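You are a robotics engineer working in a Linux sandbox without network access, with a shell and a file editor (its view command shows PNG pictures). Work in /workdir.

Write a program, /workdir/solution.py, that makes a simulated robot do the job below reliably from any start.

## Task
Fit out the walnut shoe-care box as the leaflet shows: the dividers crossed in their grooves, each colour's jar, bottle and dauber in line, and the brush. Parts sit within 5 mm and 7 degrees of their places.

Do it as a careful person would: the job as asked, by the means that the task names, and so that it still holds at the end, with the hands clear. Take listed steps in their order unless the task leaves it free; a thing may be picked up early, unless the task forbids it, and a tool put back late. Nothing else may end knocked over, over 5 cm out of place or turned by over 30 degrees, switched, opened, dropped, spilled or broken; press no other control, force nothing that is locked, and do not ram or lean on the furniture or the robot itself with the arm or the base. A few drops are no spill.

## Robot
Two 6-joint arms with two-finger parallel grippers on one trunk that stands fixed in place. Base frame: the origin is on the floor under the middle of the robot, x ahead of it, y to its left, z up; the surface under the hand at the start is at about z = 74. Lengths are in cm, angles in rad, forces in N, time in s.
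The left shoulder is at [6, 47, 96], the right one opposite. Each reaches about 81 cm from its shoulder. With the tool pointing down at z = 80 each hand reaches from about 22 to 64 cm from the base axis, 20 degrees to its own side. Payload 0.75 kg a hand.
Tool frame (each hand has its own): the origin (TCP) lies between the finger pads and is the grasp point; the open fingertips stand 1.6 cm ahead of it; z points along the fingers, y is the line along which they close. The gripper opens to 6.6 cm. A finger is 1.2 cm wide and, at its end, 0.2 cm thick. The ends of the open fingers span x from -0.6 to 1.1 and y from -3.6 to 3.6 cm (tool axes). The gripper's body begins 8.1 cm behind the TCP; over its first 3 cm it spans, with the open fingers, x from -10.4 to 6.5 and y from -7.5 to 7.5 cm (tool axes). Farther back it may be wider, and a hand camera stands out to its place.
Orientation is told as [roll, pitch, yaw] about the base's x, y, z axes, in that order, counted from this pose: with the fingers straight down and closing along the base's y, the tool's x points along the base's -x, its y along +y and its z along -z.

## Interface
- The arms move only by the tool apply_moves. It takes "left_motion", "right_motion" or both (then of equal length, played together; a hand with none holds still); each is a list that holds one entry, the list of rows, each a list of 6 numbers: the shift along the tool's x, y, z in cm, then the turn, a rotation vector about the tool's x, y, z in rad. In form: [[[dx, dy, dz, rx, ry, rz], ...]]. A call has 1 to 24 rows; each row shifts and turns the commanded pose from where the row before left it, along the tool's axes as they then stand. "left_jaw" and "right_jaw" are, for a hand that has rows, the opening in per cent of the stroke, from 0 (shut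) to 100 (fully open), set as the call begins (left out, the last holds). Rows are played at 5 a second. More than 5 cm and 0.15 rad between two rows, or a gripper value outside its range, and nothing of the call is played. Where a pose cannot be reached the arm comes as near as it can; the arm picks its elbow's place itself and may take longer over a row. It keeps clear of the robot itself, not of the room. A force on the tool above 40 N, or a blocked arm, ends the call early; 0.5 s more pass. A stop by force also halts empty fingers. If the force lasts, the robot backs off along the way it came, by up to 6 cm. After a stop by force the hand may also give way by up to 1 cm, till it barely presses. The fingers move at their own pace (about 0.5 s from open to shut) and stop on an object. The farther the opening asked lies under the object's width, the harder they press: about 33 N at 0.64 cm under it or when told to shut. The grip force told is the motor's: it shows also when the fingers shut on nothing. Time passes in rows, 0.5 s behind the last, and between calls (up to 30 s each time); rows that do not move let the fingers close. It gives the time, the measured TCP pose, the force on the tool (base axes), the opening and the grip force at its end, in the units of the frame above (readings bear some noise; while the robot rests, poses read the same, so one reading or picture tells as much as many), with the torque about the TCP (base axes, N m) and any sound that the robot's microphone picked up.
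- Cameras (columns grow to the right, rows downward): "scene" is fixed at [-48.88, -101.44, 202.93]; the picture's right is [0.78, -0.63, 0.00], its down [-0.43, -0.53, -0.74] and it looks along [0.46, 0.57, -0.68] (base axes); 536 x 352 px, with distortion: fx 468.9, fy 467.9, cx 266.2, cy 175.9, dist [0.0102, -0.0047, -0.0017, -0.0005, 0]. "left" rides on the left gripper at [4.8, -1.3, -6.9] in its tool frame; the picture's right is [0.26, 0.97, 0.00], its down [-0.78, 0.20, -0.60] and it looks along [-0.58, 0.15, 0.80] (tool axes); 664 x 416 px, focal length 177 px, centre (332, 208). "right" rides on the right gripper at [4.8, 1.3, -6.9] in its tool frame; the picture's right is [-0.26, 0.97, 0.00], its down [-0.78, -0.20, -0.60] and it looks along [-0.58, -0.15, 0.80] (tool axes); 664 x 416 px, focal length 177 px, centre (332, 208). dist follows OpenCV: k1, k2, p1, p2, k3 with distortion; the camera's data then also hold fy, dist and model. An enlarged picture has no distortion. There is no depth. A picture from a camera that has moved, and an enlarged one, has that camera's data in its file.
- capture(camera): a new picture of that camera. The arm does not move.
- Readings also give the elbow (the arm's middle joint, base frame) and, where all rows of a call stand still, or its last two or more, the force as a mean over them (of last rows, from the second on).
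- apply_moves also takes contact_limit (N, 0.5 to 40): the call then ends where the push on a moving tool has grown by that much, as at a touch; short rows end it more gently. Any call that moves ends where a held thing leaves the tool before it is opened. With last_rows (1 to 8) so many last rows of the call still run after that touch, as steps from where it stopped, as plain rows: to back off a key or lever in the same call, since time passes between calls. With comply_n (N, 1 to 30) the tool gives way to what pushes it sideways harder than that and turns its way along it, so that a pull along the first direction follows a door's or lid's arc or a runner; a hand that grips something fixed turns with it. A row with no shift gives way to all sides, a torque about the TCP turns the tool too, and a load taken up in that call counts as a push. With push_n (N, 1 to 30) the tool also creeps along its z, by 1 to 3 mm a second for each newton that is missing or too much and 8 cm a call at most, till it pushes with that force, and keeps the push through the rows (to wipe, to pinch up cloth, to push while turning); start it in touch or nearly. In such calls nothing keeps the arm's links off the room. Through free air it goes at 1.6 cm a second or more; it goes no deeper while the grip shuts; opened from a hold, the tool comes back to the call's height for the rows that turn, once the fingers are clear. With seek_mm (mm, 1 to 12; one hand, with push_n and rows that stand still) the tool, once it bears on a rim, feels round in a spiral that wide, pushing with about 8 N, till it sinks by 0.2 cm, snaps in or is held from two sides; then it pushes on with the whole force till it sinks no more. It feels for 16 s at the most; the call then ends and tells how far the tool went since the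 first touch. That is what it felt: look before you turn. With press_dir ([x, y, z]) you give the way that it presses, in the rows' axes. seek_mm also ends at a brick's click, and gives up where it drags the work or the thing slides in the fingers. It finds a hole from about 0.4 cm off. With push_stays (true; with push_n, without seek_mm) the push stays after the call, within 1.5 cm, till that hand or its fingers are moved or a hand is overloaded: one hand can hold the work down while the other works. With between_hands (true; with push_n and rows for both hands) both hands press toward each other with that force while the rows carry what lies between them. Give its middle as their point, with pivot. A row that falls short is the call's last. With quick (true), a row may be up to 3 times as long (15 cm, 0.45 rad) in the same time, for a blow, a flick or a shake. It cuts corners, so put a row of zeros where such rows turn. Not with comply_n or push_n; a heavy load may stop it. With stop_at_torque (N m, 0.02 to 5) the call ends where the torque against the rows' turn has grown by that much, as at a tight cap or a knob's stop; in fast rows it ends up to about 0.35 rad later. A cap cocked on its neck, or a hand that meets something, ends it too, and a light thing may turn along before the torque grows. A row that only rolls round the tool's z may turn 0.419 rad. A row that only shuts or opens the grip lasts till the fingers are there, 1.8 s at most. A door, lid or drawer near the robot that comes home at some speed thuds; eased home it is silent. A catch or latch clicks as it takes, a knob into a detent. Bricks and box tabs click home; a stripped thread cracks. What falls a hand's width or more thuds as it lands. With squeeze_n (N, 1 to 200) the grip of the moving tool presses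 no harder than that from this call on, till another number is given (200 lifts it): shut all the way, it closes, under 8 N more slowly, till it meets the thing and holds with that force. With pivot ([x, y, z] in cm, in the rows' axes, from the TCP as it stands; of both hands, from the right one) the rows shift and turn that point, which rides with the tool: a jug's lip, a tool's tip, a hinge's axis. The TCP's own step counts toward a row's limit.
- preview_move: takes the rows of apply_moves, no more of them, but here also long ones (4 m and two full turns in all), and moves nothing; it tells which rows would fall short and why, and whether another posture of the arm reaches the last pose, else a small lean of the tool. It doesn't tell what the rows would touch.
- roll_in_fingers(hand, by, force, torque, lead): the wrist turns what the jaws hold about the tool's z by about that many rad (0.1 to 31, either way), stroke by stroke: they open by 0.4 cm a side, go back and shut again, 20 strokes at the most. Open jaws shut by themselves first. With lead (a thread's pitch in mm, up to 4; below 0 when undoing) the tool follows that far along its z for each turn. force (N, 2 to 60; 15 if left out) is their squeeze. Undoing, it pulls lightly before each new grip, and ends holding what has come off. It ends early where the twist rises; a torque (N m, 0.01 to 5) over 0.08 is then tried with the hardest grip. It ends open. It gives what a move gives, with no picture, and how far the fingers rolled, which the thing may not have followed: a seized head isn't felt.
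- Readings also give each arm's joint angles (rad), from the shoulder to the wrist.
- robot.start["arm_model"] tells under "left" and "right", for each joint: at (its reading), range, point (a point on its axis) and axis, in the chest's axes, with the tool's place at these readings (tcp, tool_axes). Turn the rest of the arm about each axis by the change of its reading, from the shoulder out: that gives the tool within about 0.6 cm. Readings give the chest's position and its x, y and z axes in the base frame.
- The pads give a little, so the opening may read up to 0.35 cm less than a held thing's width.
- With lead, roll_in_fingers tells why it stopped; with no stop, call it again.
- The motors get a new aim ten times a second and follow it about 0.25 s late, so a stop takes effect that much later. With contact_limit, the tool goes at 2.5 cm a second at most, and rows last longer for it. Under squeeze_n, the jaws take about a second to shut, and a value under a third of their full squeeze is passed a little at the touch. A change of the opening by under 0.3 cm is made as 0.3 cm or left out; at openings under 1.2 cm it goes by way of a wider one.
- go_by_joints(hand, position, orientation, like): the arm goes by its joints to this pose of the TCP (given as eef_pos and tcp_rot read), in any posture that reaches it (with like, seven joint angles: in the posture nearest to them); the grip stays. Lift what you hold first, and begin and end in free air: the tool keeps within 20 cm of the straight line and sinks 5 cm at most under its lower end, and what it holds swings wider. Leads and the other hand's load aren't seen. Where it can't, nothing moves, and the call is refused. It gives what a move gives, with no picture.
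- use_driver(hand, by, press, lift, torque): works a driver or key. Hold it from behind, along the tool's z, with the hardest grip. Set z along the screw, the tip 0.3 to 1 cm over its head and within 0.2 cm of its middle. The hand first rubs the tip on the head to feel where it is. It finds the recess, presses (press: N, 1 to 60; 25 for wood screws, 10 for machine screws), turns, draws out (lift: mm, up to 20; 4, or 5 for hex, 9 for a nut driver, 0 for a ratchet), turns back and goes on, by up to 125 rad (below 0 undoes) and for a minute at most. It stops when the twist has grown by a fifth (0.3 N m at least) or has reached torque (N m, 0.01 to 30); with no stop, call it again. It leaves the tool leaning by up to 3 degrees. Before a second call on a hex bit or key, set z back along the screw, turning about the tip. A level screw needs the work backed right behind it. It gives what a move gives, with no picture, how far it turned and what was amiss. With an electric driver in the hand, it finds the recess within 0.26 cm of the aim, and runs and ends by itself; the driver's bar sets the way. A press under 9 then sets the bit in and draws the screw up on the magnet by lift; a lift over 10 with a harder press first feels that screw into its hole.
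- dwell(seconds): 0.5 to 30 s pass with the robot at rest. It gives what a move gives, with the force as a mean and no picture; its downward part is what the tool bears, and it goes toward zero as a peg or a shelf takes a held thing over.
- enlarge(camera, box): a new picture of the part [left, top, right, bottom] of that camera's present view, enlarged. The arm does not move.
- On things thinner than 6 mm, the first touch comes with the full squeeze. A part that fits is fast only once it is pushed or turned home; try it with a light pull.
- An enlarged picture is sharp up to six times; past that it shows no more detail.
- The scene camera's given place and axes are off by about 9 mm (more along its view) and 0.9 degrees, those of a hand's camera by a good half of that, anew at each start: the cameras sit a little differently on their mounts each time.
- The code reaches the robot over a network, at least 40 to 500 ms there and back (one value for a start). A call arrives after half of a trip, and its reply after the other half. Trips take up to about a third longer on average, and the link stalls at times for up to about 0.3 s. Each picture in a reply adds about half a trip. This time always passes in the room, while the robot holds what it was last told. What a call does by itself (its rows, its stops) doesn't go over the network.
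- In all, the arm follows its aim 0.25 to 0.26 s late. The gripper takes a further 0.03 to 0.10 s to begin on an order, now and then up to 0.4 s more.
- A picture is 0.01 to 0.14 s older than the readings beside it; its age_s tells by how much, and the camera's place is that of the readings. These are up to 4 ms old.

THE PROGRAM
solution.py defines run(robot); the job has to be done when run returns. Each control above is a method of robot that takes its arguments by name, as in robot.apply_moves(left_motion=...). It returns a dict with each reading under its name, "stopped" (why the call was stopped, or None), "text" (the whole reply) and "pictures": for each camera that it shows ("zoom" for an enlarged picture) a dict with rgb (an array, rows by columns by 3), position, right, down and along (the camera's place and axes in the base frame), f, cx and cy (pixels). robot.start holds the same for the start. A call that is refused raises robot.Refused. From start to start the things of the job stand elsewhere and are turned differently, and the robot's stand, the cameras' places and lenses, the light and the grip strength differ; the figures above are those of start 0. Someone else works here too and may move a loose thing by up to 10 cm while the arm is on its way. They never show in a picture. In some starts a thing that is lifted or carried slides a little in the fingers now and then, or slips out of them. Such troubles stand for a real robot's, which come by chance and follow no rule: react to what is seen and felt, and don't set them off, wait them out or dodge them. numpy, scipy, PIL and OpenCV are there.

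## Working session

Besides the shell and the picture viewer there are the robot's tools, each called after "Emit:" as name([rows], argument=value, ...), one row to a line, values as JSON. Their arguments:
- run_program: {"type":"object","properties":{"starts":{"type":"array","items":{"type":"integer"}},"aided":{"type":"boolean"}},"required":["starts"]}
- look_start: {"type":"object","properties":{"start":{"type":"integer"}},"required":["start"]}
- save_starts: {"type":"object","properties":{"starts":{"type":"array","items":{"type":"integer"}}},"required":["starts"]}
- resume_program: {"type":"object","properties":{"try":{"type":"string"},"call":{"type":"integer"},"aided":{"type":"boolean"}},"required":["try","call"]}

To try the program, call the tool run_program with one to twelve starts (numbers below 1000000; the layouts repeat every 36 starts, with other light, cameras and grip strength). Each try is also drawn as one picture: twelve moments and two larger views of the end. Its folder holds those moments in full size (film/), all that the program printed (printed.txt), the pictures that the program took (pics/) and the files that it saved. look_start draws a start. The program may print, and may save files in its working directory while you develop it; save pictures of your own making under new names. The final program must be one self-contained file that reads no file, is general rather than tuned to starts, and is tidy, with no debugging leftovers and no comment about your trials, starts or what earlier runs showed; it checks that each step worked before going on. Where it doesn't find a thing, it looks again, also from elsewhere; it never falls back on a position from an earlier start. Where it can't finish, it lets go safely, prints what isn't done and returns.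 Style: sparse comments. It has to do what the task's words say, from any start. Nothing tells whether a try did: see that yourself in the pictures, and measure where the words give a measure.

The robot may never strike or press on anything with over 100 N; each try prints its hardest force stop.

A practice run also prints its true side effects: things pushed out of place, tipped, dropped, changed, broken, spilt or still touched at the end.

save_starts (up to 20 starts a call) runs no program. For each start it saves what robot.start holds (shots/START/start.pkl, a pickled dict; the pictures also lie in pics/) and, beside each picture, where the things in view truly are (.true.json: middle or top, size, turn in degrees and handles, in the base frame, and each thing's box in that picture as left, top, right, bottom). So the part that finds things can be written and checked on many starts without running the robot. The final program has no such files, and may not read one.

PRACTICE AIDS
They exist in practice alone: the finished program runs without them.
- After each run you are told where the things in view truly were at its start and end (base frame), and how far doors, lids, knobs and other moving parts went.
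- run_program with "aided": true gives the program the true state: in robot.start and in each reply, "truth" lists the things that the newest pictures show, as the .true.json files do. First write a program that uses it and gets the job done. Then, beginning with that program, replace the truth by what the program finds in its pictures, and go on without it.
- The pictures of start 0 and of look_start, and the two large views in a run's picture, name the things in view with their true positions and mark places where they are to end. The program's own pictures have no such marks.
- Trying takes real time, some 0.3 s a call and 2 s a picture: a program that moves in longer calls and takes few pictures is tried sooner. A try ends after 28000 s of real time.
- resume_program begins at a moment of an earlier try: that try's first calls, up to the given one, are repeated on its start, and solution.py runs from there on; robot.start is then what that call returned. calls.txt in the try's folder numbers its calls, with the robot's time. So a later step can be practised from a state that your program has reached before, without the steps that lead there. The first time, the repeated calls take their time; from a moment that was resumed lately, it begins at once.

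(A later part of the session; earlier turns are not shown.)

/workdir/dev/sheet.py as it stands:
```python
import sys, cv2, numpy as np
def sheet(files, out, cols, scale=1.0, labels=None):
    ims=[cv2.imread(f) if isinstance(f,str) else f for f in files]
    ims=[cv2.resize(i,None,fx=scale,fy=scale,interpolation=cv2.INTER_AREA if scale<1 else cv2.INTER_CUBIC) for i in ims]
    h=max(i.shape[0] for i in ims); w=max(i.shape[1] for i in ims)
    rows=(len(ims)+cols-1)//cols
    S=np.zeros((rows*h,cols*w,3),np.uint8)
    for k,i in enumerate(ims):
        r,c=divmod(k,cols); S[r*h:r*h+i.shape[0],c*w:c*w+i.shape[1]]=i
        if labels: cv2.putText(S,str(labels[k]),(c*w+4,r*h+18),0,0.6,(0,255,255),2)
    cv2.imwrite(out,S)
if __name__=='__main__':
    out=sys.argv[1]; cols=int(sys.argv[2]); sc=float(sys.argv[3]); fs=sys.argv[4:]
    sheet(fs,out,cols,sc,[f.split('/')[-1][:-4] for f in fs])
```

Emit:
run_program(starts=[1], aided=true)

```text
start 1: the program ran to its end; ended at 1 s after 8 calls; force stops 0; side effects: none; picture: runs/004_start1/film.png
truly, at the start (base frame, cm): walnut shoe-care box middle [42.5, -3.6, 76.2], turned -82.0 degrees; long divider middle [26.3, -1.4, 76.5], turned -86.0 degrees; short divider middle [31.1, -25.8, 76.5], turned 11.0 degrees; short divider middle [31.9, -29.9, 76.5], turned 11.0 degrees; short divider middle [32.7, -34.0, 76.5], turned 11.0 degrees; black polish jar middle [42.1, 17.6, 76.6], turned -109.0 degrees; black tint bottle middle [31.1, 25.7, 78.2], turned 136.0 degrees; black dauber middle [56.8, -31.3, 79.8], turned -72.0 degrees; brown polish jar middle [26.9, 15.7, 76.6], turned 118.0 degrees; brown tint bottle middle [66.6, 21.1, 78.2], turned 167.0 degrees; brown dauber middle [48.8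, -33.9, 79.8], turned -72.0 degrees; red polish jar middle [56.8, 5.2, 76.6], turned -18.0 degrees; red tint bottle middle [25.2, 33.7, 78.2], turned 83.0 degrees; red dauber middle [44.8, -35.2, 79.8], turned -72.0 degrees; blue polish jar middle [51.7, 25.7, 76.6], turned -166.0 degrees; blue tint bottle middle [40.8, 28.8, 78.2], turned 119.0 degrees
truly, at the end (base frame, cm): walnut shoe-care box middle [42.5, -3.6, 76.2], turned -82.0 degrees; long divider middle [26.3, -1.4, 76.5], turned -86.0 degrees; short divider middle [31.1, -25.8, 76.5], turned 11.0 degrees; short divider middle [31.9, -29.9, 76.5], turned 11.0 degrees; short divider middle [32.7, -34.0, 76.5], turned 11.0 degrees; black polish jar middle [42.1, 17.6, 76.6], turned -109.0 degrees; black tint bottle middle [31.1, 25.7, 78.2], turned 136.0 degrees; black dauber middle [56.8, -31.3, 79.8], turned -72.0 degrees; brown polish jar middle [26.9, 15.7, 76.6], turned 118.0 degrees; brown tint bottle middle [66.6, 21.1, 78.2], turned 167.0 degrees; brown dauber middle [48.8, -33.9, 79.8], turned -72.0 degrees; red polish jar middle [56.8, 5.2, 76.6], turned -18.0 degrees; red tint bottle middle [25.2, 33.7, 78.2], turned 83.0 degrees; red dauber middle [44.8, -35.2, 79.8], turned -72.0 degrees; blue polish jar middle [51.7, 25.7, 76.6], turned -166.0 degrees; blue tint bottle middle [40.8, 28.8, 78.2], turned 119.0 degrees
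{'position': array([ 13.01, -77.31, 136.19]), 'right': array([ 0.9316, -0.3636,  0.    ]), 'down': array([-0.2236, -0.5729, -0.7886]), 'along': array([ 0.2867,  0.7346, -0.6149]), 'f': 715.2, 'cx': 122.4, 'cy': 267.9, 'age_s': 0.089, 'rgb': (351, 536, 3)}
1.53 times; it has an f, cx and cy of its own
{'position': array([ 13.01, -77.31, 136.19]), 'right': array([ 0.9316, -0.3636,  0.    ]), 'down': array([-0.2236, -0.5729, -0.7886]), 'along': array([ 0.2867,  0.7346, -0.6149]), 'f': 1728.6, 'cx': -353.8, 'cy': 169.2, 'age_s': 0.115, 'rgb': (351, 536, 3)}
3.69 times; it has an f, cx and cy of its own
{'position': array([ 13.01, -77.31, 136.19]), 'right': array([ 0.9316, -0.3636,  0.    ]), 'down': array([-0.2236, -0.5729, -0.7886]), 'along': array([ 0.2867,  0.7346, -0.6149]), 'f': 1644.9, 'cx': -235.9, 'cy': 511.3, 'age_s': 0.065, 'rgb': (351, 536, 3)}
3.51 times; it has an f, cx and cy of its own
{'position': array([ 13.01, -77.31, 136.19]), 'right': array([ 0.9316, -0.3636,  0.    ]), 'down': array([-0.2236, -0.5729, -0.7886]), 'along': array([ 0.2867,  0.7346, -0.6149]), 'f': 1263.0, 'cx': 257.6, 'cy': 177.7, 'age_s': 0.091, 'rgb': (351, 536, 3)}
2.69 times; it has an f, cx and cy of its own
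{'position': array([ 13.01, -77.31, 136.19]), 'right': array([ 0.9316, -0.3636,  0.    ]), 'down': array([-0.2236, -0.5729, -0.7886]), 'along': array([ 0.2867,  0.7346, -0.6149]), 'f': 1642.3, 'cx': 534.5, 'cy': 160.9, 'age_s': 0.108, 'rgb': (351, 536, 3)}
3.50 times; it has an f, cx and cy of its own
{'position': array([ 13.01, -77.31, 136.19]), 'right': array([ 0.9316, -0.3636,  0.    ]), 'down': array([-0.2236, -0.5729, -0.7886]), 'along': array([ 0.2867,  0.7346, -0.6149]), 'f': 1563.0, 'cx': 272.0, 'cy': -164.2, 'age_s': 0.124, 'rgb': (351, 536, 3)}
3.33 times; it has an f, cx and cy of its own
{'position': array([ 13.01, -77.31, 136.19]), 'right': array([ 0.9316, -0.3636,  0.    ]), 'down': array([-0.2236, -0.5729, -0.7886]), 'along': array([ 0.2867,  0.7346, -0.6149]), 'f': 1426.4, 'cx': -17.4, 'cy': -27.9, 'age_s': 0.074, 'rgb': (351, 536, 3)}
3.04 times; it has an f, cx and cy of its own
{'position': array([ 13.01, -77.31, 136.19]), 'right': array([ 0.9316, -0.3636,  0.    ]), 'down': array([-0.2236, -0.5729, -0.7886]), 'along': array([ 0.2867,  0.7346, -0.6149]), 'f': 1198.2, 'cx': 372.9, 'cy': 343.7, 'age_s': 0.09, 'rgb': (351, 536, 3)}
2.56 times; it has an f, cx and cy of its own
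```

```bash
cd /workdir; ls runs/004_start1 runs/004_start1/pics; cat runs/004_start1/calls.txt; python3 dev/sheet.py view/a.png 3 1 runs/004_start1/pics/*zoom*.png
```

```text
runs/004_start1:
calls.txt
film
film.png
pics
printed.txt
solution.py

runs/004_start1/pics:
000_left.json
000_left.png
000_right.json
000_right.png
000_scene.json
000_scene.png
001_zoom.json
001_zoom.png
002_zoom.json
002_zoom.png
003_zoom.json
003_zoom.png
004_zoom.json
004_zoom.png
005_zoom.json
005_zoom.png
006_zoom.json
006_zoom.png
007_zoom.json
007_zoom.png
008_zoom.json
008_zoom.png
1 0.1 s enlarge
2 0.2 s enlarge
3 0.4 s enlarge
4 0.6 s enlarge
5 0.7 s enlarge
6 0.8 s enlarge
7 1.0 s enlarge
8 1.1 s enlarge
```

View /workdir/view/a.png

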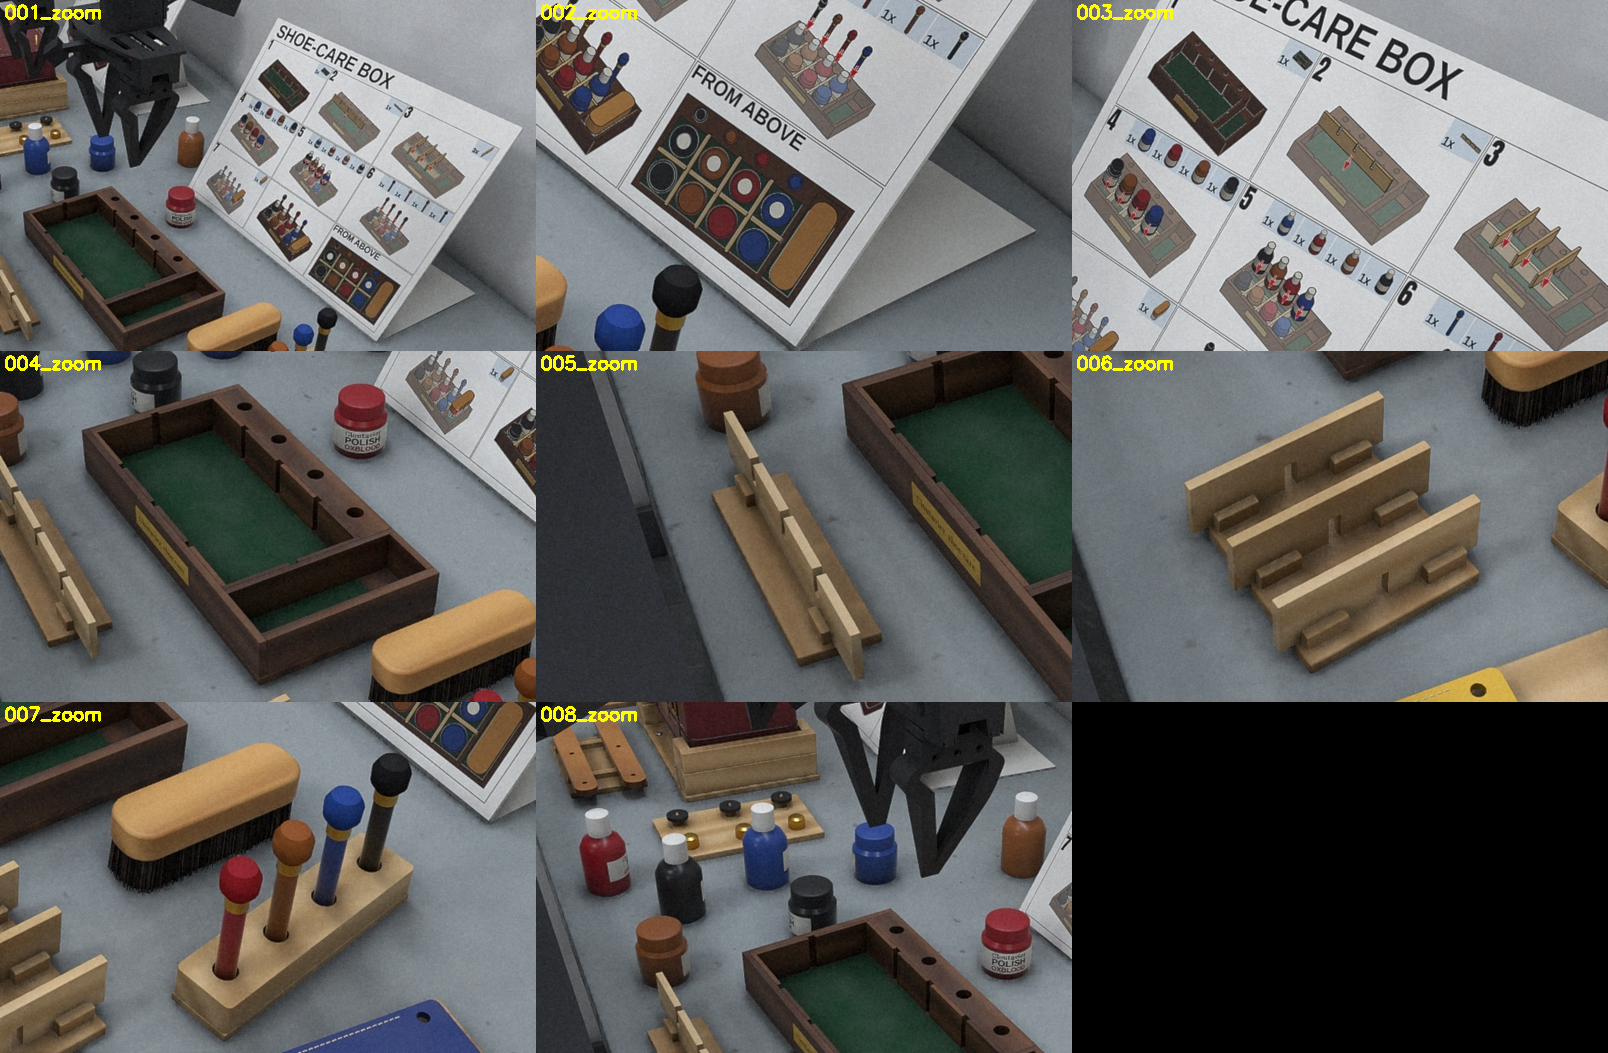

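View /workdir/runs/004_start1/film.png

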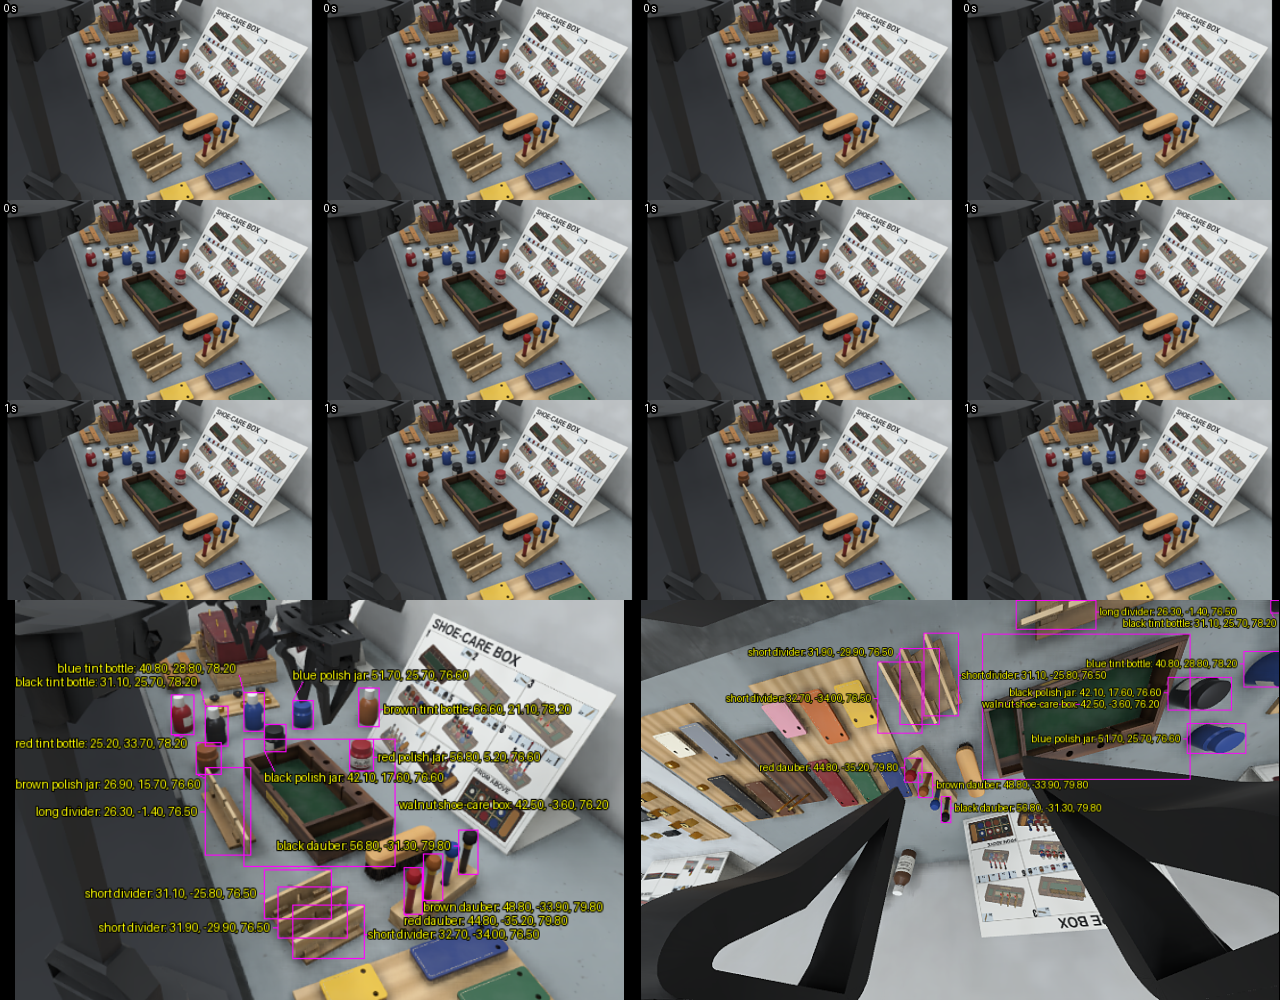

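```bash
cd /workdir; python3 -c "
import sys; sys.path.insert(0,'dev')
from sheet import *
sheet([f'shots/{i}/pics/000_scene.png' for i in range(12,36)],'view/b.png',4,0.8,list(range(12,36)))
"
```

```text
(no output)
```

View /workdir/view/b.png

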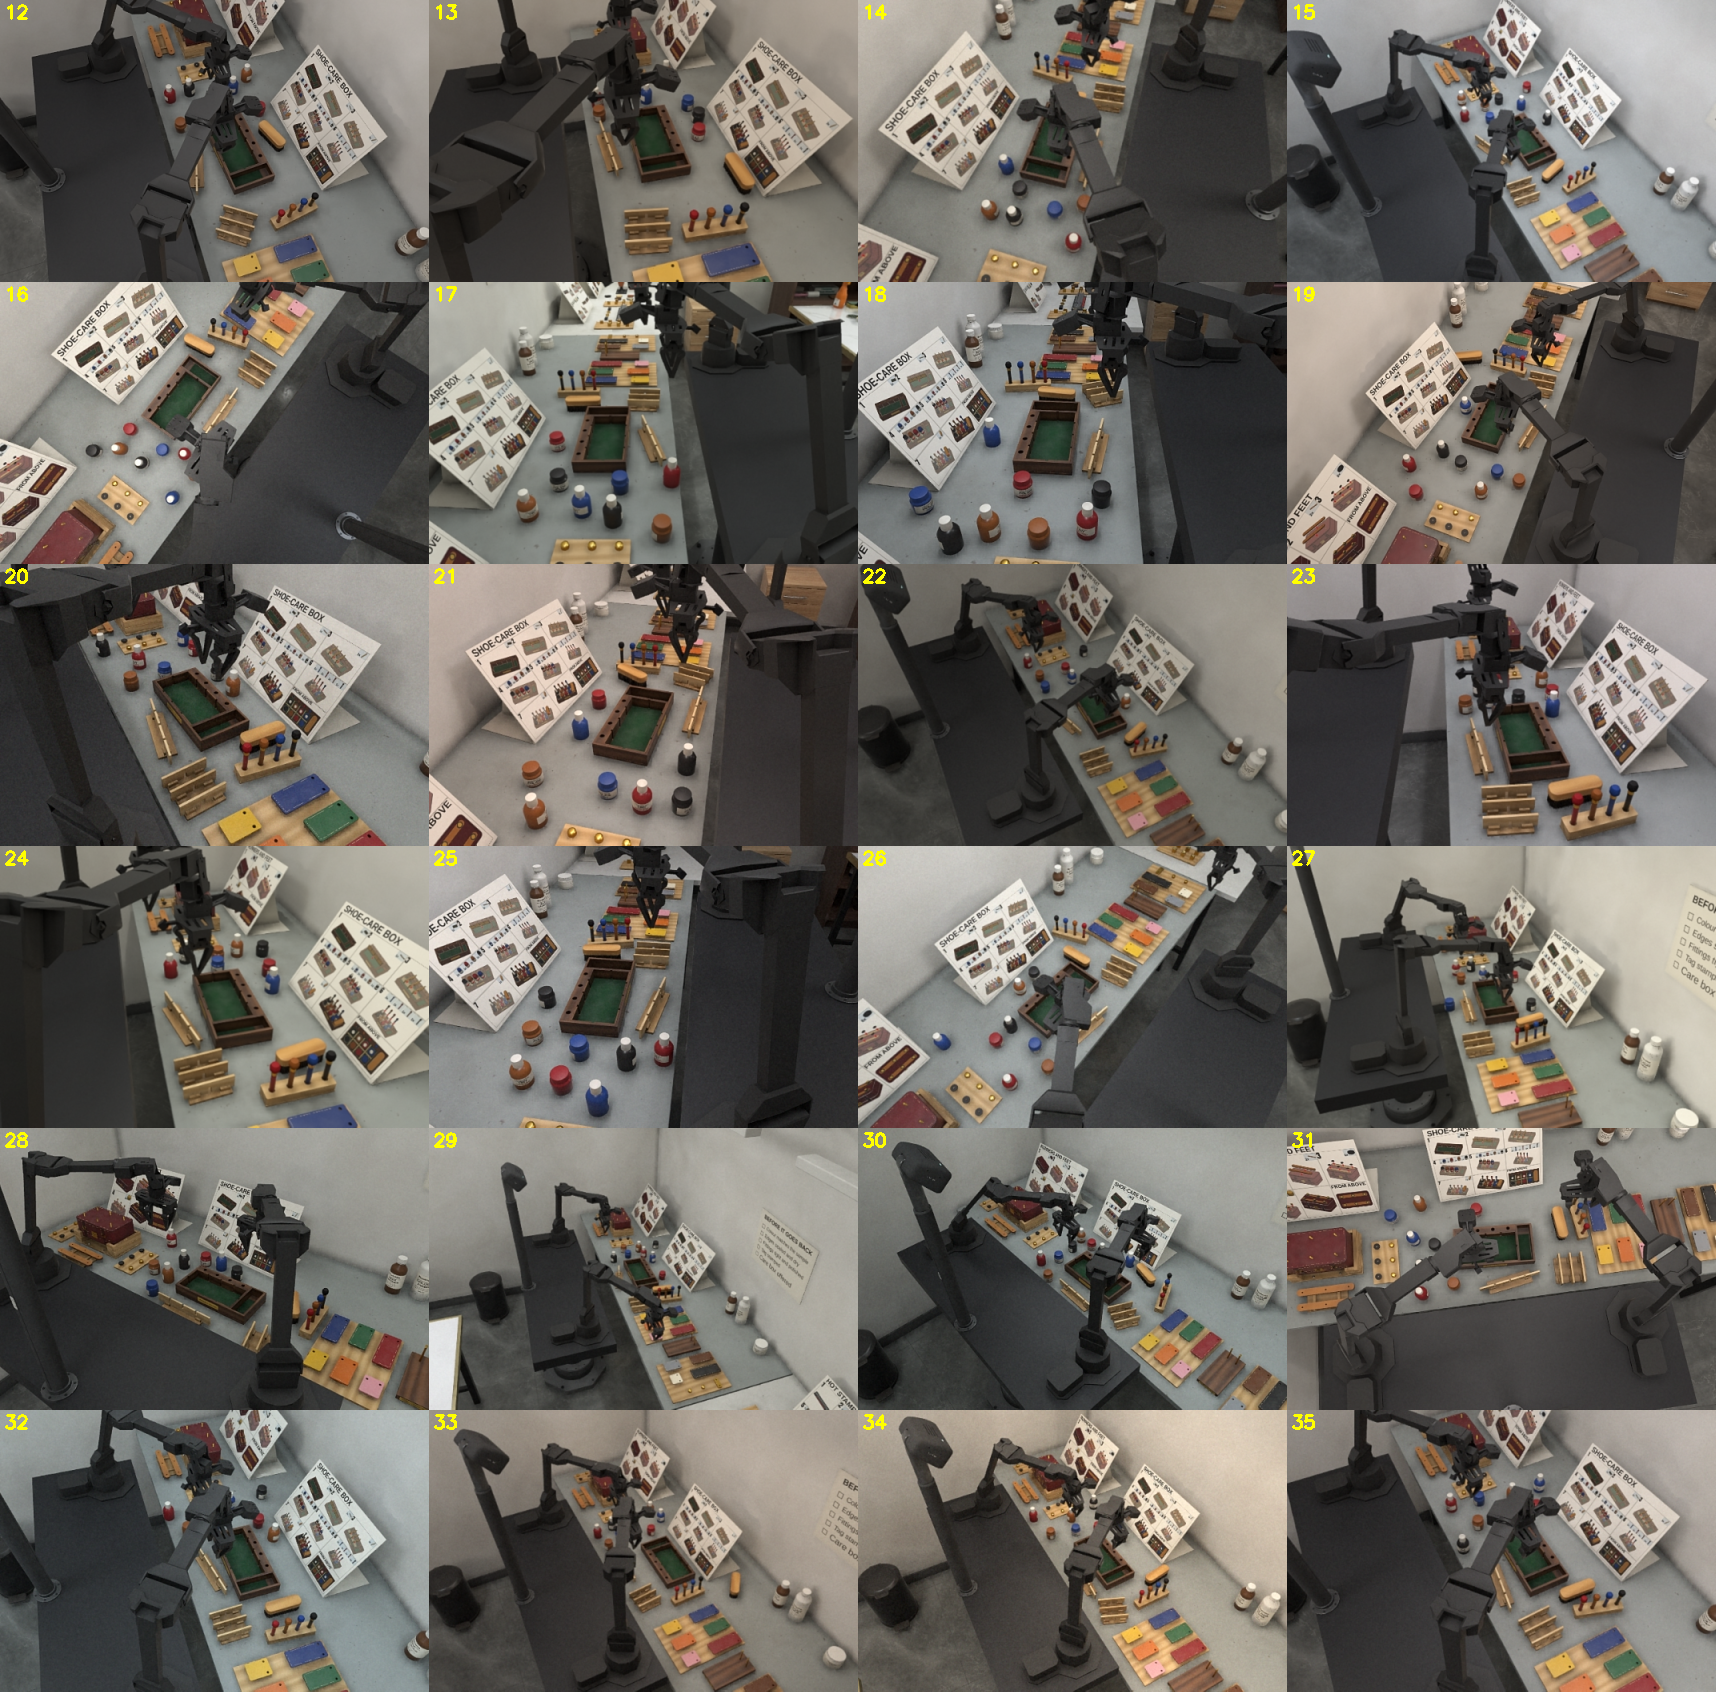

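```bash
cd /workdir; cat > solution.py <<'E'
import numpy as np
def proj(p,X):
    d=np.asarray(X)-p['position']; z=d@p['along']
    return np.array([p['cx']+p['f']*(d@p['right'])/z,p['cy']+p['f']*(d@p['down'])/z]),z
def run(robot):
    s=robot.start
    tr=s['truth']
    print(type(tr), [t['name'] for t in (tr['things'] if isinstance(tr,dict) else tr)])
    things=tr['things'] if isinstance(tr,dict) else tr
    b=[t for t in things if 'box' in t['name']][0]['centre']
    p=s['pictures']['scene']
    for X,h in (([b[0]+26,b[1],84],22),([b[0]+8,b[1]-26,78],12)):
        u,z=proj(p,X); w=h*p['f']/z
        box=[int(max(0,u[0]-w)),int(max(0,u[1]-w*.66)),int(min(536,u[0]+w)),int(min(352,u[1]+w*.66))]
        r=robot.enlarge(camera='scene',box=box)
        tr=r['truth']
        for t in (tr['things'] if isinstance(tr,dict) else tr):
            if 'brush' in t['name'] or 'blue d' in t['name'] or not any(k in t['name'] for k in ('jar','bottle','divider','dauber','box')): print(t)
E
```

```text
(no output)
```

Emit:
run_program(starts=[3,6,9,13,21,24,25,18,34], aided=true)

```text
start 3: the program ran to its end; ended at 1 s after 2 calls; force stops 0; side effects: none; picture: runs/005_start3/film.png
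truly, at the start (base frame, cm): walnut shoe-care box middle [51.3, -3.5, 76.2], turned -94.0 degrees; long divider middle [34.4, -1.5, 76.5], turned -74.0 degrees; short divider middle [35.2, -27.1, 76.5], turned -2.0 degrees; short divider middle [35.0, -31.3, 76.5], turned -2.0 degrees; short divider middle [34.8, -35.5, 76.5], turned -2.0 degrees; black polish jar middle [63.9, 27.3, 76.6], turned -67.0 degrees; black tint bottle middle [39.3, 30.8, 78.2], turned 70.0 degrees; black dauber middle [58.1, -32.1, 79.8], turned -87.0 degrees; brown polish jar middle [31.1, 39.5, 76.6], turned 3.0 degrees; brown tint bottle middle [56.0, 25.0, 78.2], turned -87.0 degrees; brown dauber middle [49.7, -32.5, 79.8], turned -87.0 degrees; red polish jar middle [55.8, 17.8, 76.6], turned -90.0 degrees; red tint bottle middle [32.3, 19.4, 78.2], turned -157.0 degrees; red dauber middle [45.5, -32.7, 79.8], turned -87.0 degrees; blue polish jar middle [45.1, 18.1, 76.6], turned -40.0 degrees; blue tint bottle middle [46.9, 26.1, 78.2], turned -84.0 degrees
truly, at the end (base frame, cm): walnut shoe-care box middle [51.3, -3.5, 76.2], turned -94.0 degrees; long divider middle [34.4, -1.5, 76.5], turned -74.0 degrees; short divider middle [35.2, -27.1, 76.5], turned -2.0 degrees; short divider middle [35.0, -31.3, 76.5], turned -2.0 degrees; short divider middle [34.8, -35.5, 76.5], turned -2.0 degrees; black polish jar middle [63.9, 27.3, 76.6], turned -67.0 degrees; black tint bottle middle [39.3, 30.8, 78.2], turned 70.0 degrees; black dauber middle [58.1, -32.1, 79.8], turned -87.0 degrees; brown polish jar middle [31.1, 39.5, 76.6], turned 3.0 degrees; brown tint bottle middle [56.0, 25.0, 78.2], turned -87.0 degrees; brown dauber middle [49.7, -32.5, 79.8], turned -87.0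 degrees; red polish jar middle [55.8, 17.8, 76.6], turned -90.0 degrees; red tint bottle middle [32.3, 19.4, 78.2], turned -157.0 degrees; red dauber middle [45.5, -32.7, 79.8], turned -87.0 degrees; blue polish jar middle [45.1, 18.1, 76.6], turned -40.0 degrees; blue tint bottle middle [46.9, 26.1, 78.2], turned -84.0 degrees
<class 'list'> ['walnut shoe-care box', 'long divider', 'short divider', 'short divider', 'short divider', 'black polish jar', 'black tint bottle', 'black dauber', 'brown polish jar', 'brown tint bottle', 'brown dauber', 'red polish jar', 'red tint bottle', 'red dauber', 'blue polish jar', 'blue tint bottle']

start 6: the program ran to its end; ended at 1 s after 2 calls; force stops 0; side effects: none; picture: runs/005_start6/film.png
truly, at the start (base frame, cm): walnut shoe-care box middle [52.4, 1.2, 76.2], turned -89.0 degrees; long divider middle [36.6, -0.2, 76.5], turned -105.0 degrees; short divider middle [39.0, -18.4, 76.5], turned -5.0 degrees; short divider middle [38.7, -22.6, 76.5], turned -5.0 degrees; short divider middle [38.3, -26.8, 76.5], turned -5.0 degrees; black polish jar middle [55.9, 23.3, 76.6], turned -120.0 degrees; black tint bottle middle [45.4, 34.1, 78.2], turned -127.0 degrees; black dauber middle [63.0, -28.8, 79.8], turned -100.0 degrees; brown polish jar middle [35.2, 25.6, 76.6], turned -97.0 degrees; brown tint bottle middle [67.1, 11.8, 78.2], turned -172.0 degrees; brown dauber middle [54.8, -27.3, 79.8], turned -100.0 degrees; red polish jar middle [65.1, 34.8, 76.6], turned 49.0 degrees; red tint bottle middle [64.0, 22.9, 78.2], turned -175.0 degrees; red dauber middle [50.6, -26.6, 79.8], turned -100.0 degrees; blue polish jar middle [47.3, 23.3, 76.6], turned -53.0 degrees; blue tint bottle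 middle [67.6, -7.9, 78.2], turned -101.0 degrees
truly, at the end (base frame, cm): walnut shoe-care box middle [52.4, 1.2, 76.2], turned -89.0 degrees; long divider middle [36.6, -0.2, 76.5], turned -105.0 degrees; short divider middle [39.0, -18.4, 76.5], turned -5.0 degrees; short divider middle [38.7, -22.6, 76.5], turned -5.0 degrees; short divider middle [38.3, -26.8, 76.5], turned -5.0 degrees; black polish jar middle [55.9, 23.3, 76.6], turned -120.0 degrees; black tint bottle middle [45.4, 34.1, 78.2], turned -127.0 degrees; black dauber middle [63.0, -28.8, 79.8], turned -100.0 degrees; brown polish jar middle [35.2, 25.6, 76.6], turned -97.0 degrees; brown tint bottle middle [67.1, 11.8, 78.2], turned -172.0 degrees; brown dauber middle [54.8, -27.3, 79.8], turned -100.0 degrees; red polish jar middle [65.1, 34.8, 76.6], turned 49.0 degrees; red tint bottle middle [64.0, 22.9, 78.2], turned -175.0 degrees; red dauber middle [50.6, -26.6, 79.8], turned -100.0 degrees; blue polish jar middle [47.3, 23.3, 76.6], turned -53.0 degrees; blue tint bottle middle [67.6, -7.9, 78.2], turned -101.0 degrees
<class 'list'> ['walnut shoe-care box', 'long divider', 'short divider', 'short divider', 'short divider', 'black polish jar', 'black tint bottle', 'black dauber', 'brown polish jar', 'brown tint bottle', 'brown dauber', 'red polish jar', 'red tint bottle', 'red dauber', 'blue polish jar', 'blue tint bottle']

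start 9: the program ran to its end; ended at 1 s after 2 calls; force stops 0; side effects: none; picture: runs/005_start9/film.png
truly, at the start (base frame, cm): walnut shoe-care box middle [40.5, -13.6, 76.2], turned -90.0 degrees; long divider middle [27.3, -15.9, 76.5], turned -88.0 degrees; short divider middle [31.2, -33.6, 76.5], turned -2.0 degrees; short divider middle [31.1, -37.8, 76.5], turned -2.0 degrees; short divider middle [31.0, -42.0, 76.5], turned -2.0 degrees; black polish jar middle [51.5, 11.8, 76.6], turned -26.0 degrees; black tint bottle middle [30.9, 9.4, 78.2], turned -177.0 degrees; black dauber middle [53.2, -40.8, 79.8], turned -86.0 degrees; brown polish jar middle [43.9, 8.9, 76.6], turned 167.0 degrees; brown tint bottle middle [55.2, 4.4, 78.2], turned 80.0 degrees; brown dauber middle [44.9, -41.4, 79.8], turned -86.0 degrees; red polish jar middle [62.5, 20.5, 76.6], turned -49.0 degrees; red tint bottle middle [25.1, 20.9, 78.2], turned 14.0 degrees; red dauber middle [40.7, -41.7, 79.8], turned -86.0 degrees; blue polish jar middle [55.0, -3.9, 76.6], turned -162.0 degrees; blue tint bottle middle [39.4, 17.7, 78.2], turned 36.0 degrees
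truly, at the end (base frame, cm): walnut shoe-care box middle [40.5, -13.6, 76.2], turned -90.0 degrees; long divider middle [27.3, -15.9, 76.5], turned -88.0 degrees; short divider middle [31.2, -33.6, 76.5], turned -2.0 degrees; short divider middle [31.1, -37.8, 76.5], turned -2.0 degrees; short divider middle [31.0, -42.0, 76.5], turned -2.0 degrees; black polish jar middle [51.5, 11.8, 76.6], turned -26.0 degrees; black tint bottle middle [30.9, 9.4, 78.2], turned -177.0 degrees; black dauber middle [53.2, -40.8, 79.8], turned -86.0 degrees; brown polish jar middle [43.9, 8.9, 76.6], turned 167.0 degrees; brown tint bottle middle [55.2, 4.4, 78.2], turned 80.0 degrees; brown dauber middle [44.9, -41.4, 79.8], turned -86.0 degrees; red polish jar middle [62.5, 20.5, 76.6], turned -49.0 degrees; red tint bottle middle [25.1, 20.9, 78.2], turned 14.0 degrees; red dauber middle [40.7, -41.7, 79.8], turned -86.0 degrees; blue polish jar middle [55.0, -3.9, 76.6], turned -162.0 degrees; blue tint bottle middle [39.4, 17.7, 78.2], turned 36.0 degrees
<class 'list'> ['walnut shoe-care box', 'long divider', 'short divider', 'short divider', 'short divider', 'black polish jar', 'black tint bottle', 'black dauber', 'brown polish jar', 'brown tint bottle', 'brown dauber', 'red polish jar', 'red tint bottle', 'red dauber', 'blue polish jar', 'blue tint bottle']

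start 13: the program ran to its end; ended at 1 s after 2 calls; force stops 0; side effects: none; picture: runs/005_start13/film.png
truly, at the start (base frame, cm): walnut shoe-care box middle [46.2, 9.8, 76.2], turned -91.0 degrees; long divider middle [31.0, 10.3, 76.5], turned -86.0 degrees; short divider middle [36.8, -16.6, 76.5], turned -10.0 degrees; short divider middle [36.1, -20.7, 76.5], turned -10.0 degrees; short divider middle [35.3, -24.9, 76.5], turned -10.0 degrees; black polish jar middle [64.8, 17.7, 76.6], turned -153.0 degrees; black tint bottle middle [40.9, 39.5, 78.2], turned 76.0 degrees; black dauber middle [59.2, -25.1, 79.8], turned -94.0 degrees; brown polish jar middle [30.5, 27.5, 76.6], turned -85.0 degrees; brown tint bottle middle [61.5, 47.1, 78.2], turned 114.0 degrees; brown dauber middle [50.8, -24.4, 79.8], turned -94.0 degrees; red polish jar middle [61.7, 9.6, 76.6], turned -57.0 degrees; red tint bottle middle [30.8, 35.5, 78.2], turned 53.0 degrees; red dauber middle [46.6, -24.1, 79.8], turned -94.0 degrees; blue polish jar middle [63.6, 25.5, 76.6], turned 66.0 degrees; blue tint bottle middle [49.5, 33.5, 78.2], turned -115.0 degrees
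truly, at the end (base frame, cm): walnut shoe-care box middle [46.2, 9.8, 76.2], turned -91.0 degrees; long divider middle [31.0, 10.3, 76.5], turned -86.0 degrees; short divider middle [36.8, -16.6, 76.5], turned -10.0 degrees; short divider middle [36.1, -20.7, 76.5], turned -10.0 degrees; short divider middle [35.3, -24.9, 76.5], turned -10.0 degrees; black polish jar middle [64.8, 17.7, 76.6], turned -153.0 degrees; black tint bottle middle [40.9, 39.5, 78.2], turned 76.0 degrees; black dauber middle [59.2, -25.1, 79.8], turned -94.0 degrees; brown polish jar middle [30.5, 27.5, 76.6], turned -85.0 degrees; brown tint bottle middle [61.5, 47.1, 78.2], turned 114.0 degrees; brown dauber middle [50.8, -24.4, 79.8], turned -94.0 degrees; red polish jar middle [61.7, 9.6, 76.6], turned -57.0 degrees; red tint bottle middle [30.8, 35.5, 78.2], turned 53.0 degrees; red dauber middle [46.6, -24.1, 79.8], turned -94.0 degrees; blue polish jar middle [63.6, 25.5, 76.6], turned 66.0 degrees; blue tint bottle middle [49.5, 33.5, 78.2], turned -115.0 degrees
<class 'list'> ['walnut shoe-care box', 'long divider', 'short divider', 'short divider', 'short divider', 'black polish jar', 'black tint bottle', 'black dauber', 'brown polish jar', 'brown tint bottle', 'brown dauber', 'red polish jar', 'red tint bottle', 'red dauber', 'blue polish jar', 'blue tint bottle']

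start 21: the program ran to its end; ended at 1 s after 2 calls; force stops 0; side effects: none; picture: runs/005_start21/film.png
truly, at the start (base frame, cm): walnut shoe-care box middle [42.4, -6.3, 76.2], turned -94.0 degrees; long divider middle [26.0, -15.2, 76.5], turned -94.0 degrees; short divider middle [30.3, -32.3, 76.5], turned -17.0 degrees; short divider middle [29.1, -36.3, 76.5], turned -17.0 degrees; short divider middle [27.9, -40.3, 76.5], turned -17.0 degrees; black polish jar middle [25.3, 20.1, 76.6], turned -114.0 degrees; black tint bottle middle [25.8, 7.9, 78.2], turned -4.0 degrees; black dauber middle [56.4, -39.3, 79.8], turned -89.0 degrees; brown polish jar middle [62.2, 20.2, 76.6], turned -144.0 degrees; brown tint bottle middle [55.9, 30.8, 78.2], turned -56.0 degrees; brown dauber middle [48.0, -39.4, 79.8], turned -89.0 degrees; red polish jar middle [56.9, -14.0, 76.6], turned 16.0 degrees; red tint bottle middle [34.2, 21.8, 78.2], turned -169.0 degrees; red dauber middle [43.8, -39.5, 79.8], turned -89.0 degrees; blue polish jar middle [43.1, 19.6, 76.6], turned 174.0 degrees; blue tint bottle middle [57.2, 1.1, 78.2], turned 39.0 degrees
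truly, at the end (base frame, cm): walnut shoe-care box middle [42.4, -6.3, 76.2], turned -94.0 degrees; long divider middle [26.0, -15.2, 76.5], turned -94.0 degrees; short divider middle [30.3, -32.3, 76.5], turned -17.0 degrees; short divider middle [29.1, -36.3, 76.5], turned -17.0 degrees; short divider middle [27.9, -40.3, 76.5], turned -17.0 degrees; black polish jar middle [25.3, 20.1, 76.6], turned -114.0 degrees; black tint bottle middle [25.8, 7.9, 78.2], turned -4.0 degrees; black dauber middle [56.4, -39.3, 79.8], turned -89.0 degrees; brown polish jar middle [62.2, 20.2, 76.6], turned -144.0 degrees; brown tint bottle middle [55.9, 30.8, 78.2], turned -56.0 degrees; brown dauber middle [48.0, -39.4, 79.8], turned -89.0 degrees; red polish jar middle [56.9, -14.0, 76.6], turned 16.0 degrees; red tint bottle middle [34.2, 21.8, 78.2], turned -169.0 degrees; red dauber middle [43.8, -39.5, 79.8], turned -89.0 degrees; blue polish jar middle [43.1, 19.6, 76.6], turned 174.0 degrees; blue tint bottle middle [57.2, 1.1, 78.2], turned 39.0 degrees
<class 'list'> ['walnut shoe-care box', 'long divider', 'short divider', 'short divider', 'short divider', 'black polish jar', 'black tint bottle', 'black dauber', 'brown polish jar', 'brown tint bottle', 'brown dauber', 'red polish jar', 'red tint bottle', 'red dauber', 'blue polish jar', 'blue tint bottle']

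start 24: the program ran to its end; ended at 0 s after 2 calls; force stops 0; side effects: none; picture: runs/005_start24/film.png
truly, at the start (base frame, cm): walnut shoe-care box middle [46.3, 2.7, 76.2], turned -91.0 degrees; long divider middle [31.9, 0.0, 76.5], turned -77.0 degrees; short divider middle [33.1, -16.1, 76.5], turned 4.0 degrees; short divider middle [33.4, -20.3, 76.5], turned 4.0 degrees; short divider middle [33.7, -24.4, 76.5], turned 4.0 degrees; black polish jar middle [67.8, 30.9, 76.6], turned 174.0 degrees; black tint bottle middle [39.7, 33.4, 78.2], turned -26.0 degrees; black dauber middle [59.0, -29.1, 79.8], turned -90.0 degrees; brown polish jar middle [51.0, 31.2, 76.6], turned 180.0 degrees; brown tint bottle middle [58.8, 33.0, 78.2], turned -80.0 degrees; brown dauber middle [50.6, -29.0, 79.8], turned -90.0 degrees; red polish jar middle [64.9, 17.6, 76.6], turned 52.0 degrees; red tint bottle middle [33.2, 25.5, 78.2], turned 141.0 degrees; red dauber middle [46.4, -29.0, 79.8], turned -90.0 degrees; blue polish jar middle [49.0, 24.0, 76.6], turned -62.0 degrees; blue tint bottle middle [62.4, 8.6, 78.2], turned -127.0 degrees
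truly, at the end (base frame, cm): walnut shoe-care box middle [46.3, 2.7, 76.2], turned -91.0 degrees; long divider middle [31.9, 0.0, 76.5], turned -77.0 degrees; short divider middle [33.1, -16.1, 76.5], turned 4.0 degrees; short divider middle [33.4, -20.3, 76.5], turned 4.0 degrees; short divider middle [33.7, -24.4, 76.5], turned 4.0 degrees; black polish jar middle [67.8, 30.9, 76.6], turned 174.0 degrees; black tint bottle middle [39.7, 33.4, 78.2], turned -26.0 degrees; black dauber middle [59.0, -29.1, 79.8], turned -90.0 degrees; brown polish jar middle [51.0, 31.2, 76.6], turned 180.0 degrees; brown tint bottle middle [58.8, 33.0, 78.2], turned -80.0 degrees; brown dauber middle [50.6, -29.0, 79.8], turned -90.0 degrees; red polish jar middle [64.9, 17.6, 76.6], turned 52.0 degrees; red tint bottle middle [33.2, 25.5, 78.2], turned 141.0 degrees; red dauber middle [46.4, -29.0, 79.8], turned -90.0 degrees; blue polish jar middle [49.0, 24.0, 76.6], turned -62.0 degrees; blue tint bottle middle [62.4, 8.6, 78.2], turned -127.0 degrees
<class 'list'> ['walnut shoe-care box', 'long divider', 'short divider', 'short divider', 'short divider', 'black polish jar', 'black tint bottle', 'black dauber', 'brown polish jar', 'brown tint bottle', 'brown dauber', 'red polish jar', 'red tint bottle', 'red dauber', 'blue polish jar', 'blue tint bottle']

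start 25: the program ran to its end; ended at 0 s after 2 calls; force stops 0; side effects: none; picture: runs/005_start25/film.png
truly, at the start (base frame, cm): walnut shoe-care box middle [43.0, 0.7, 76.2], turned -89.0 degrees; long divider middle [27.3, 4.1, 76.5], turned -100.0 degrees; short divider middle [31.2, -18.4, 76.5], turned 2.0 degrees; short divider middle [31.3, -22.6, 76.5], turned 2.0 degrees; short divider middle [31.5, -26.8, 76.5], turned 2.0 degrees; black polish jar middle [58.0, 5.2, 76.6], turned 96.0 degrees; black tint bottle middle [31.3, 23.4, 78.2], turned -46.0 degrees; black dauber middle [53.4, -27.0, 79.8], turned -75.0 degrees; brown polish jar middle [56.3, 19.3, 76.6], turned -113.0 degrees; brown tint bottle middle [53.3, 31.8, 78.2], turned -151.0 degrees; brown dauber middle [45.2, -29.2, 79.8], turned -75.0 degrees; red polish jar middle [44.2, 31.8, 76.6], turned 26.0 degrees; red tint bottle middle [22.8, 20.7, 78.2], turned 132.0 degrees; red dauber middle [41.2, -30.3, 79.8], turned -75.0 degrees; blue polish jar middle [43.0, 22.3, 76.6], turned 82.0 degrees; blue tint bottle middle [35.0, 35.6, 78.2], turned -12.0 degrees
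truly, at the end (base frame, cm): walnut shoe-care box middle [43.0, 0.7, 76.2], turned -89.0 degrees; long divider middle [27.3, 4.1, 76.5], turned -100.0 degrees; short divider middle [31.2, -18.4, 76.5], turned 2.0 degrees; short divider middle [31.3, -22.6, 76.5], turned 2.0 degrees; short divider middle [31.5, -26.8, 76.5], turned 2.0 degrees; black polish jar middle [58.0, 5.2, 76.6], turned 96.0 degrees; black tint bottle middle [31.3, 23.4, 78.2], turned -46.0 degrees; black dauber middle [53.4, -27.0, 79.8], turned -75.0 degrees; brown polish jar middle [56.3, 19.3, 76.6], turned -113.0 degrees; brown tint bottle middle [53.3, 31.8, 78.2], turned -151.0 degrees; brown dauber middle [45.2, -29.2, 79.8], turned -75.0 degrees; red polish jar middle [44.2, 31.8, 76.6], turned 26.0 degrees; red tint bottle middle [22.8, 20.7, 78.2], turned 132.0 degrees; red dauber middle [41.2, -30.3, 79.8], turned -75.0 degrees; blue polish jar middle [43.0, 22.3, 76.6], turned 82.0 degrees; blue tint bottle middle [35.0, 35.6, 78.2], turned -12.0 degrees
<class 'list'> ['walnut shoe-care box', 'long divider', 'short divider', 'short divider', 'short divider', 'black polish jar', 'black tint bottle', 'black dauber', 'brown polish jar', 'brown tint bottle', 'brown dauber', 'red polish jar', 'red tint bottle', 'red dauber', 'blue polish jar', 'blue tint bottle']

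start 18: the program ran to its end; ended at 0 s after 2 calls; force stops 0; side effects: none; picture: runs/005_start18/film.png
truly, at the start (base frame, cm): walnut shoe-care box middle [49.0, -5.0, 76.2], turned -90.0 degrees; long divider middle [35.4, 0.1, 76.5], turned -97.0 degrees; short divider middle [32.9, -27.0, 76.5], turned 24.0 degrees; short divider middle [34.6, -30.8, 76.5], turned 24.0 degrees; short divider middle [36.2, -34.7, 76.5], turned 24.0 degrees; black polish jar middle [33.7, 18.3, 76.6], turned -35.0 degrees; black tint bottle middle [64.2, 33.3, 78.2], turned 79.0 degrees; black dauber middle [67.6, -34.0, 79.8], turned -82.0 degrees; brown polish jar middle [46.4, 30.5, 76.6], turned 20.0 degrees; brown tint bottle middle [57.2, 29.7, 78.2], turned -77.0 degrees; brown dauber middle [59.2, -35.2, 79.8], turned -82.0 degrees; red polish jar middle [52.6, 16.6, 76.6], turned -150.0 degrees; red tint bottle middle [36.5, 27.4, 78.2], turned 143.0 degrees; red dauber middle [55.1, -35.8, 79.8], turned -82.0 degrees; blue polish jar middle [74.8, 23.6, 76.6], turned -109.0 degrees; blue tint bottle middle [65.5, -2.1, 78.2], turned 10.0 degrees
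truly, at the end (base frame, cm): walnut shoe-care box middle [49.0, -5.0, 76.2], turned -90.0 degrees; long divider middle [35.4, 0.1, 76.5], turned -97.0 degrees; short divider middle [32.9, -27.0, 76.5], turned 24.0 degrees; short divider middle [34.6, -30.8, 76.5], turned 24.0 degrees; short divider middle [36.2, -34.7, 76.5], turned 24.0 degrees; black polish jar middle [33.7, 18.3, 76.6], turned -35.0 degrees; black tint bottle middle [64.2, 33.3, 78.2], turned 79.0 degrees; black dauber middle [67.6, -34.0, 79.8], turned -82.0 degrees; brown polish jar middle [46.4, 30.5, 76.6], turned 20.0 degrees; brown tint bottle middle [57.2, 29.7, 78.2], turned -77.0 degrees; brown dauber middle [59.2, -35.2, 79.8], turned -82.0 degrees; red polish jar middle [52.6, 16.6, 76.6], turned -150.0 degrees; red tint bottle middle [36.5, 27.4, 78.2], turned 143.0 degrees; red dauber middle [55.1, -35.8, 79.8], turned -82.0 degrees; blue polish jar middle [74.8, 23.6, 76.6], turned -109.0 degrees; blue tint bottle middle [65.5, -2.1, 78.2], turned 10.0 degrees
<class 'list'> ['walnut shoe-care box', 'long divider', 'short divider', 'short divider', 'short divider', 'black polish jar', 'black tint bottle', 'black dauber', 'brown polish jar', 'brown tint bottle', 'brown dauber', 'red polish jar', 'red tint bottle', 'red dauber', 'blue polish jar', 'blue tint bottle']

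start 34: the program ran to its end; ended at 0 s after 2 calls; force stops 0; side effects: none; picture: runs/005_start34/film.png
truly, at the start (base frame, cm): walnut shoe-care box middle [42.0, -8.3, 76.2], turned -88.0 degrees; long divider middle [28.8, -14.0, 76.5], turned -95.0 degrees; short divider middle [33.1, -30.6, 76.5], turned -22.0 degrees; short divider middle [31.5, -34.5, 76.5], turned -22.0 degrees; short divider middle [29.9, -38.4, 76.5], turned -22.0 degrees; black polish jar middle [58.5, -0.2, 76.6], turned 96.0 degrees; black tint bottle middle [57.8, 28.3, 78.2], turned -37.0 degrees; black dauber middle [56.1, -37.1, 79.8], turned -90.0 degrees; brown polish jar middle [27.5, 19.0, 76.6], turned 51.0 degrees; brown tint bottle middle [42.4, 25.0, 78.2], turned -141.0 degrees; brown dauber middle [47.7, -37.1, 79.8], turned -90.0 degrees; red polish jar middle [50.7, 11.4, 76.6], turned 11.0 degrees; red tint bottle middle [24.8, 34.9, 78.2], turned 117.0 degrees; red dauber middle [43.5, -37.1, 79.8], turned -90.0 degrees; blue polish jar middle [39.8, 15.1, 76.6], turned -53.0 degrees; blue tint bottle middle [62.2, 9.0, 78.2], turned 175.0 degrees
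truly, at the end (base frame, cm): walnut shoe-care box middle [42.0, -8.3, 76.2], turned -88.0 degrees; long divider middle [28.8, -14.0, 76.5], turned -95.0 degrees; short divider middle [33.1, -30.6, 76.5], turned -22.0 degrees; short divider middle [31.5, -34.5, 76.5], turned -22.0 degrees; short divider middle [29.9, -38.4, 76.5], turned -22.0 degrees; black polish jar middle [58.5, -0.2, 76.6], turned 96.0 degrees; black tint bottle middle [57.8, 28.3, 78.2], turned -37.0 degrees; black dauber middle [56.1, -37.1, 79.8], turned -90.0 degrees; brown polish jar middle [27.5, 19.0, 76.6], turned 51.0 degrees; brown tint bottle middle [42.4, 25.0, 78.2], turned -141.0 degrees; brown dauber middle [47.7, -37.1, 79.8], turned -90.0 degrees; red polish jar middle [50.7, 11.4, 76.6], turned 11.0 degrees; red tint bottle middle [24.8, 34.9, 78.2], turned 117.0 degrees; red dauber middle [43.5, -37.1, 79.8], turned -90.0 degrees; blue polish jar middle [39.8, 15.1, 76.6], turned -53.0 degrees; blue tint bottle middle [62.2, 9.0, 78.2], turned 175.0 degrees
<class 'list'> ['walnut shoe-care box', 'long divider', 'short divider', 'short divider', 'short divider', 'black polish jar', 'black tint bottle', 'black dauber', 'brown polish jar', 'brown tint bottle', 'brown dauber', 'red polish jar', 'red tint bottle', 'red dauber', 'blue polish jar', 'blue tint bottle']
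```

```bash
cd /workdir; ls runs; cat runs/*start3/printed.txt;  python3 dev/sheet.py view/a.png 3 1 $(ls runs/*/pics/001_zoom.png | tail -9)
```

```text
002_start1
004_start1
005_start13
005_start18
005_start21
005_start24
005_start25
005_start3
005_start34
005_start6
005_start9
<class 'list'> ['walnut shoe-care box', 'long divider', 'short divider', 'short divider', 'short divider', 'black polish jar', 'black tint bottle', 'black dauber', 'brown polish jar', 'brown tint bottle', 'brown dauber', 'red polish jar', 'red tint bottle', 'red dauber', 'blue polish jar', 'blue tint bottle']
```

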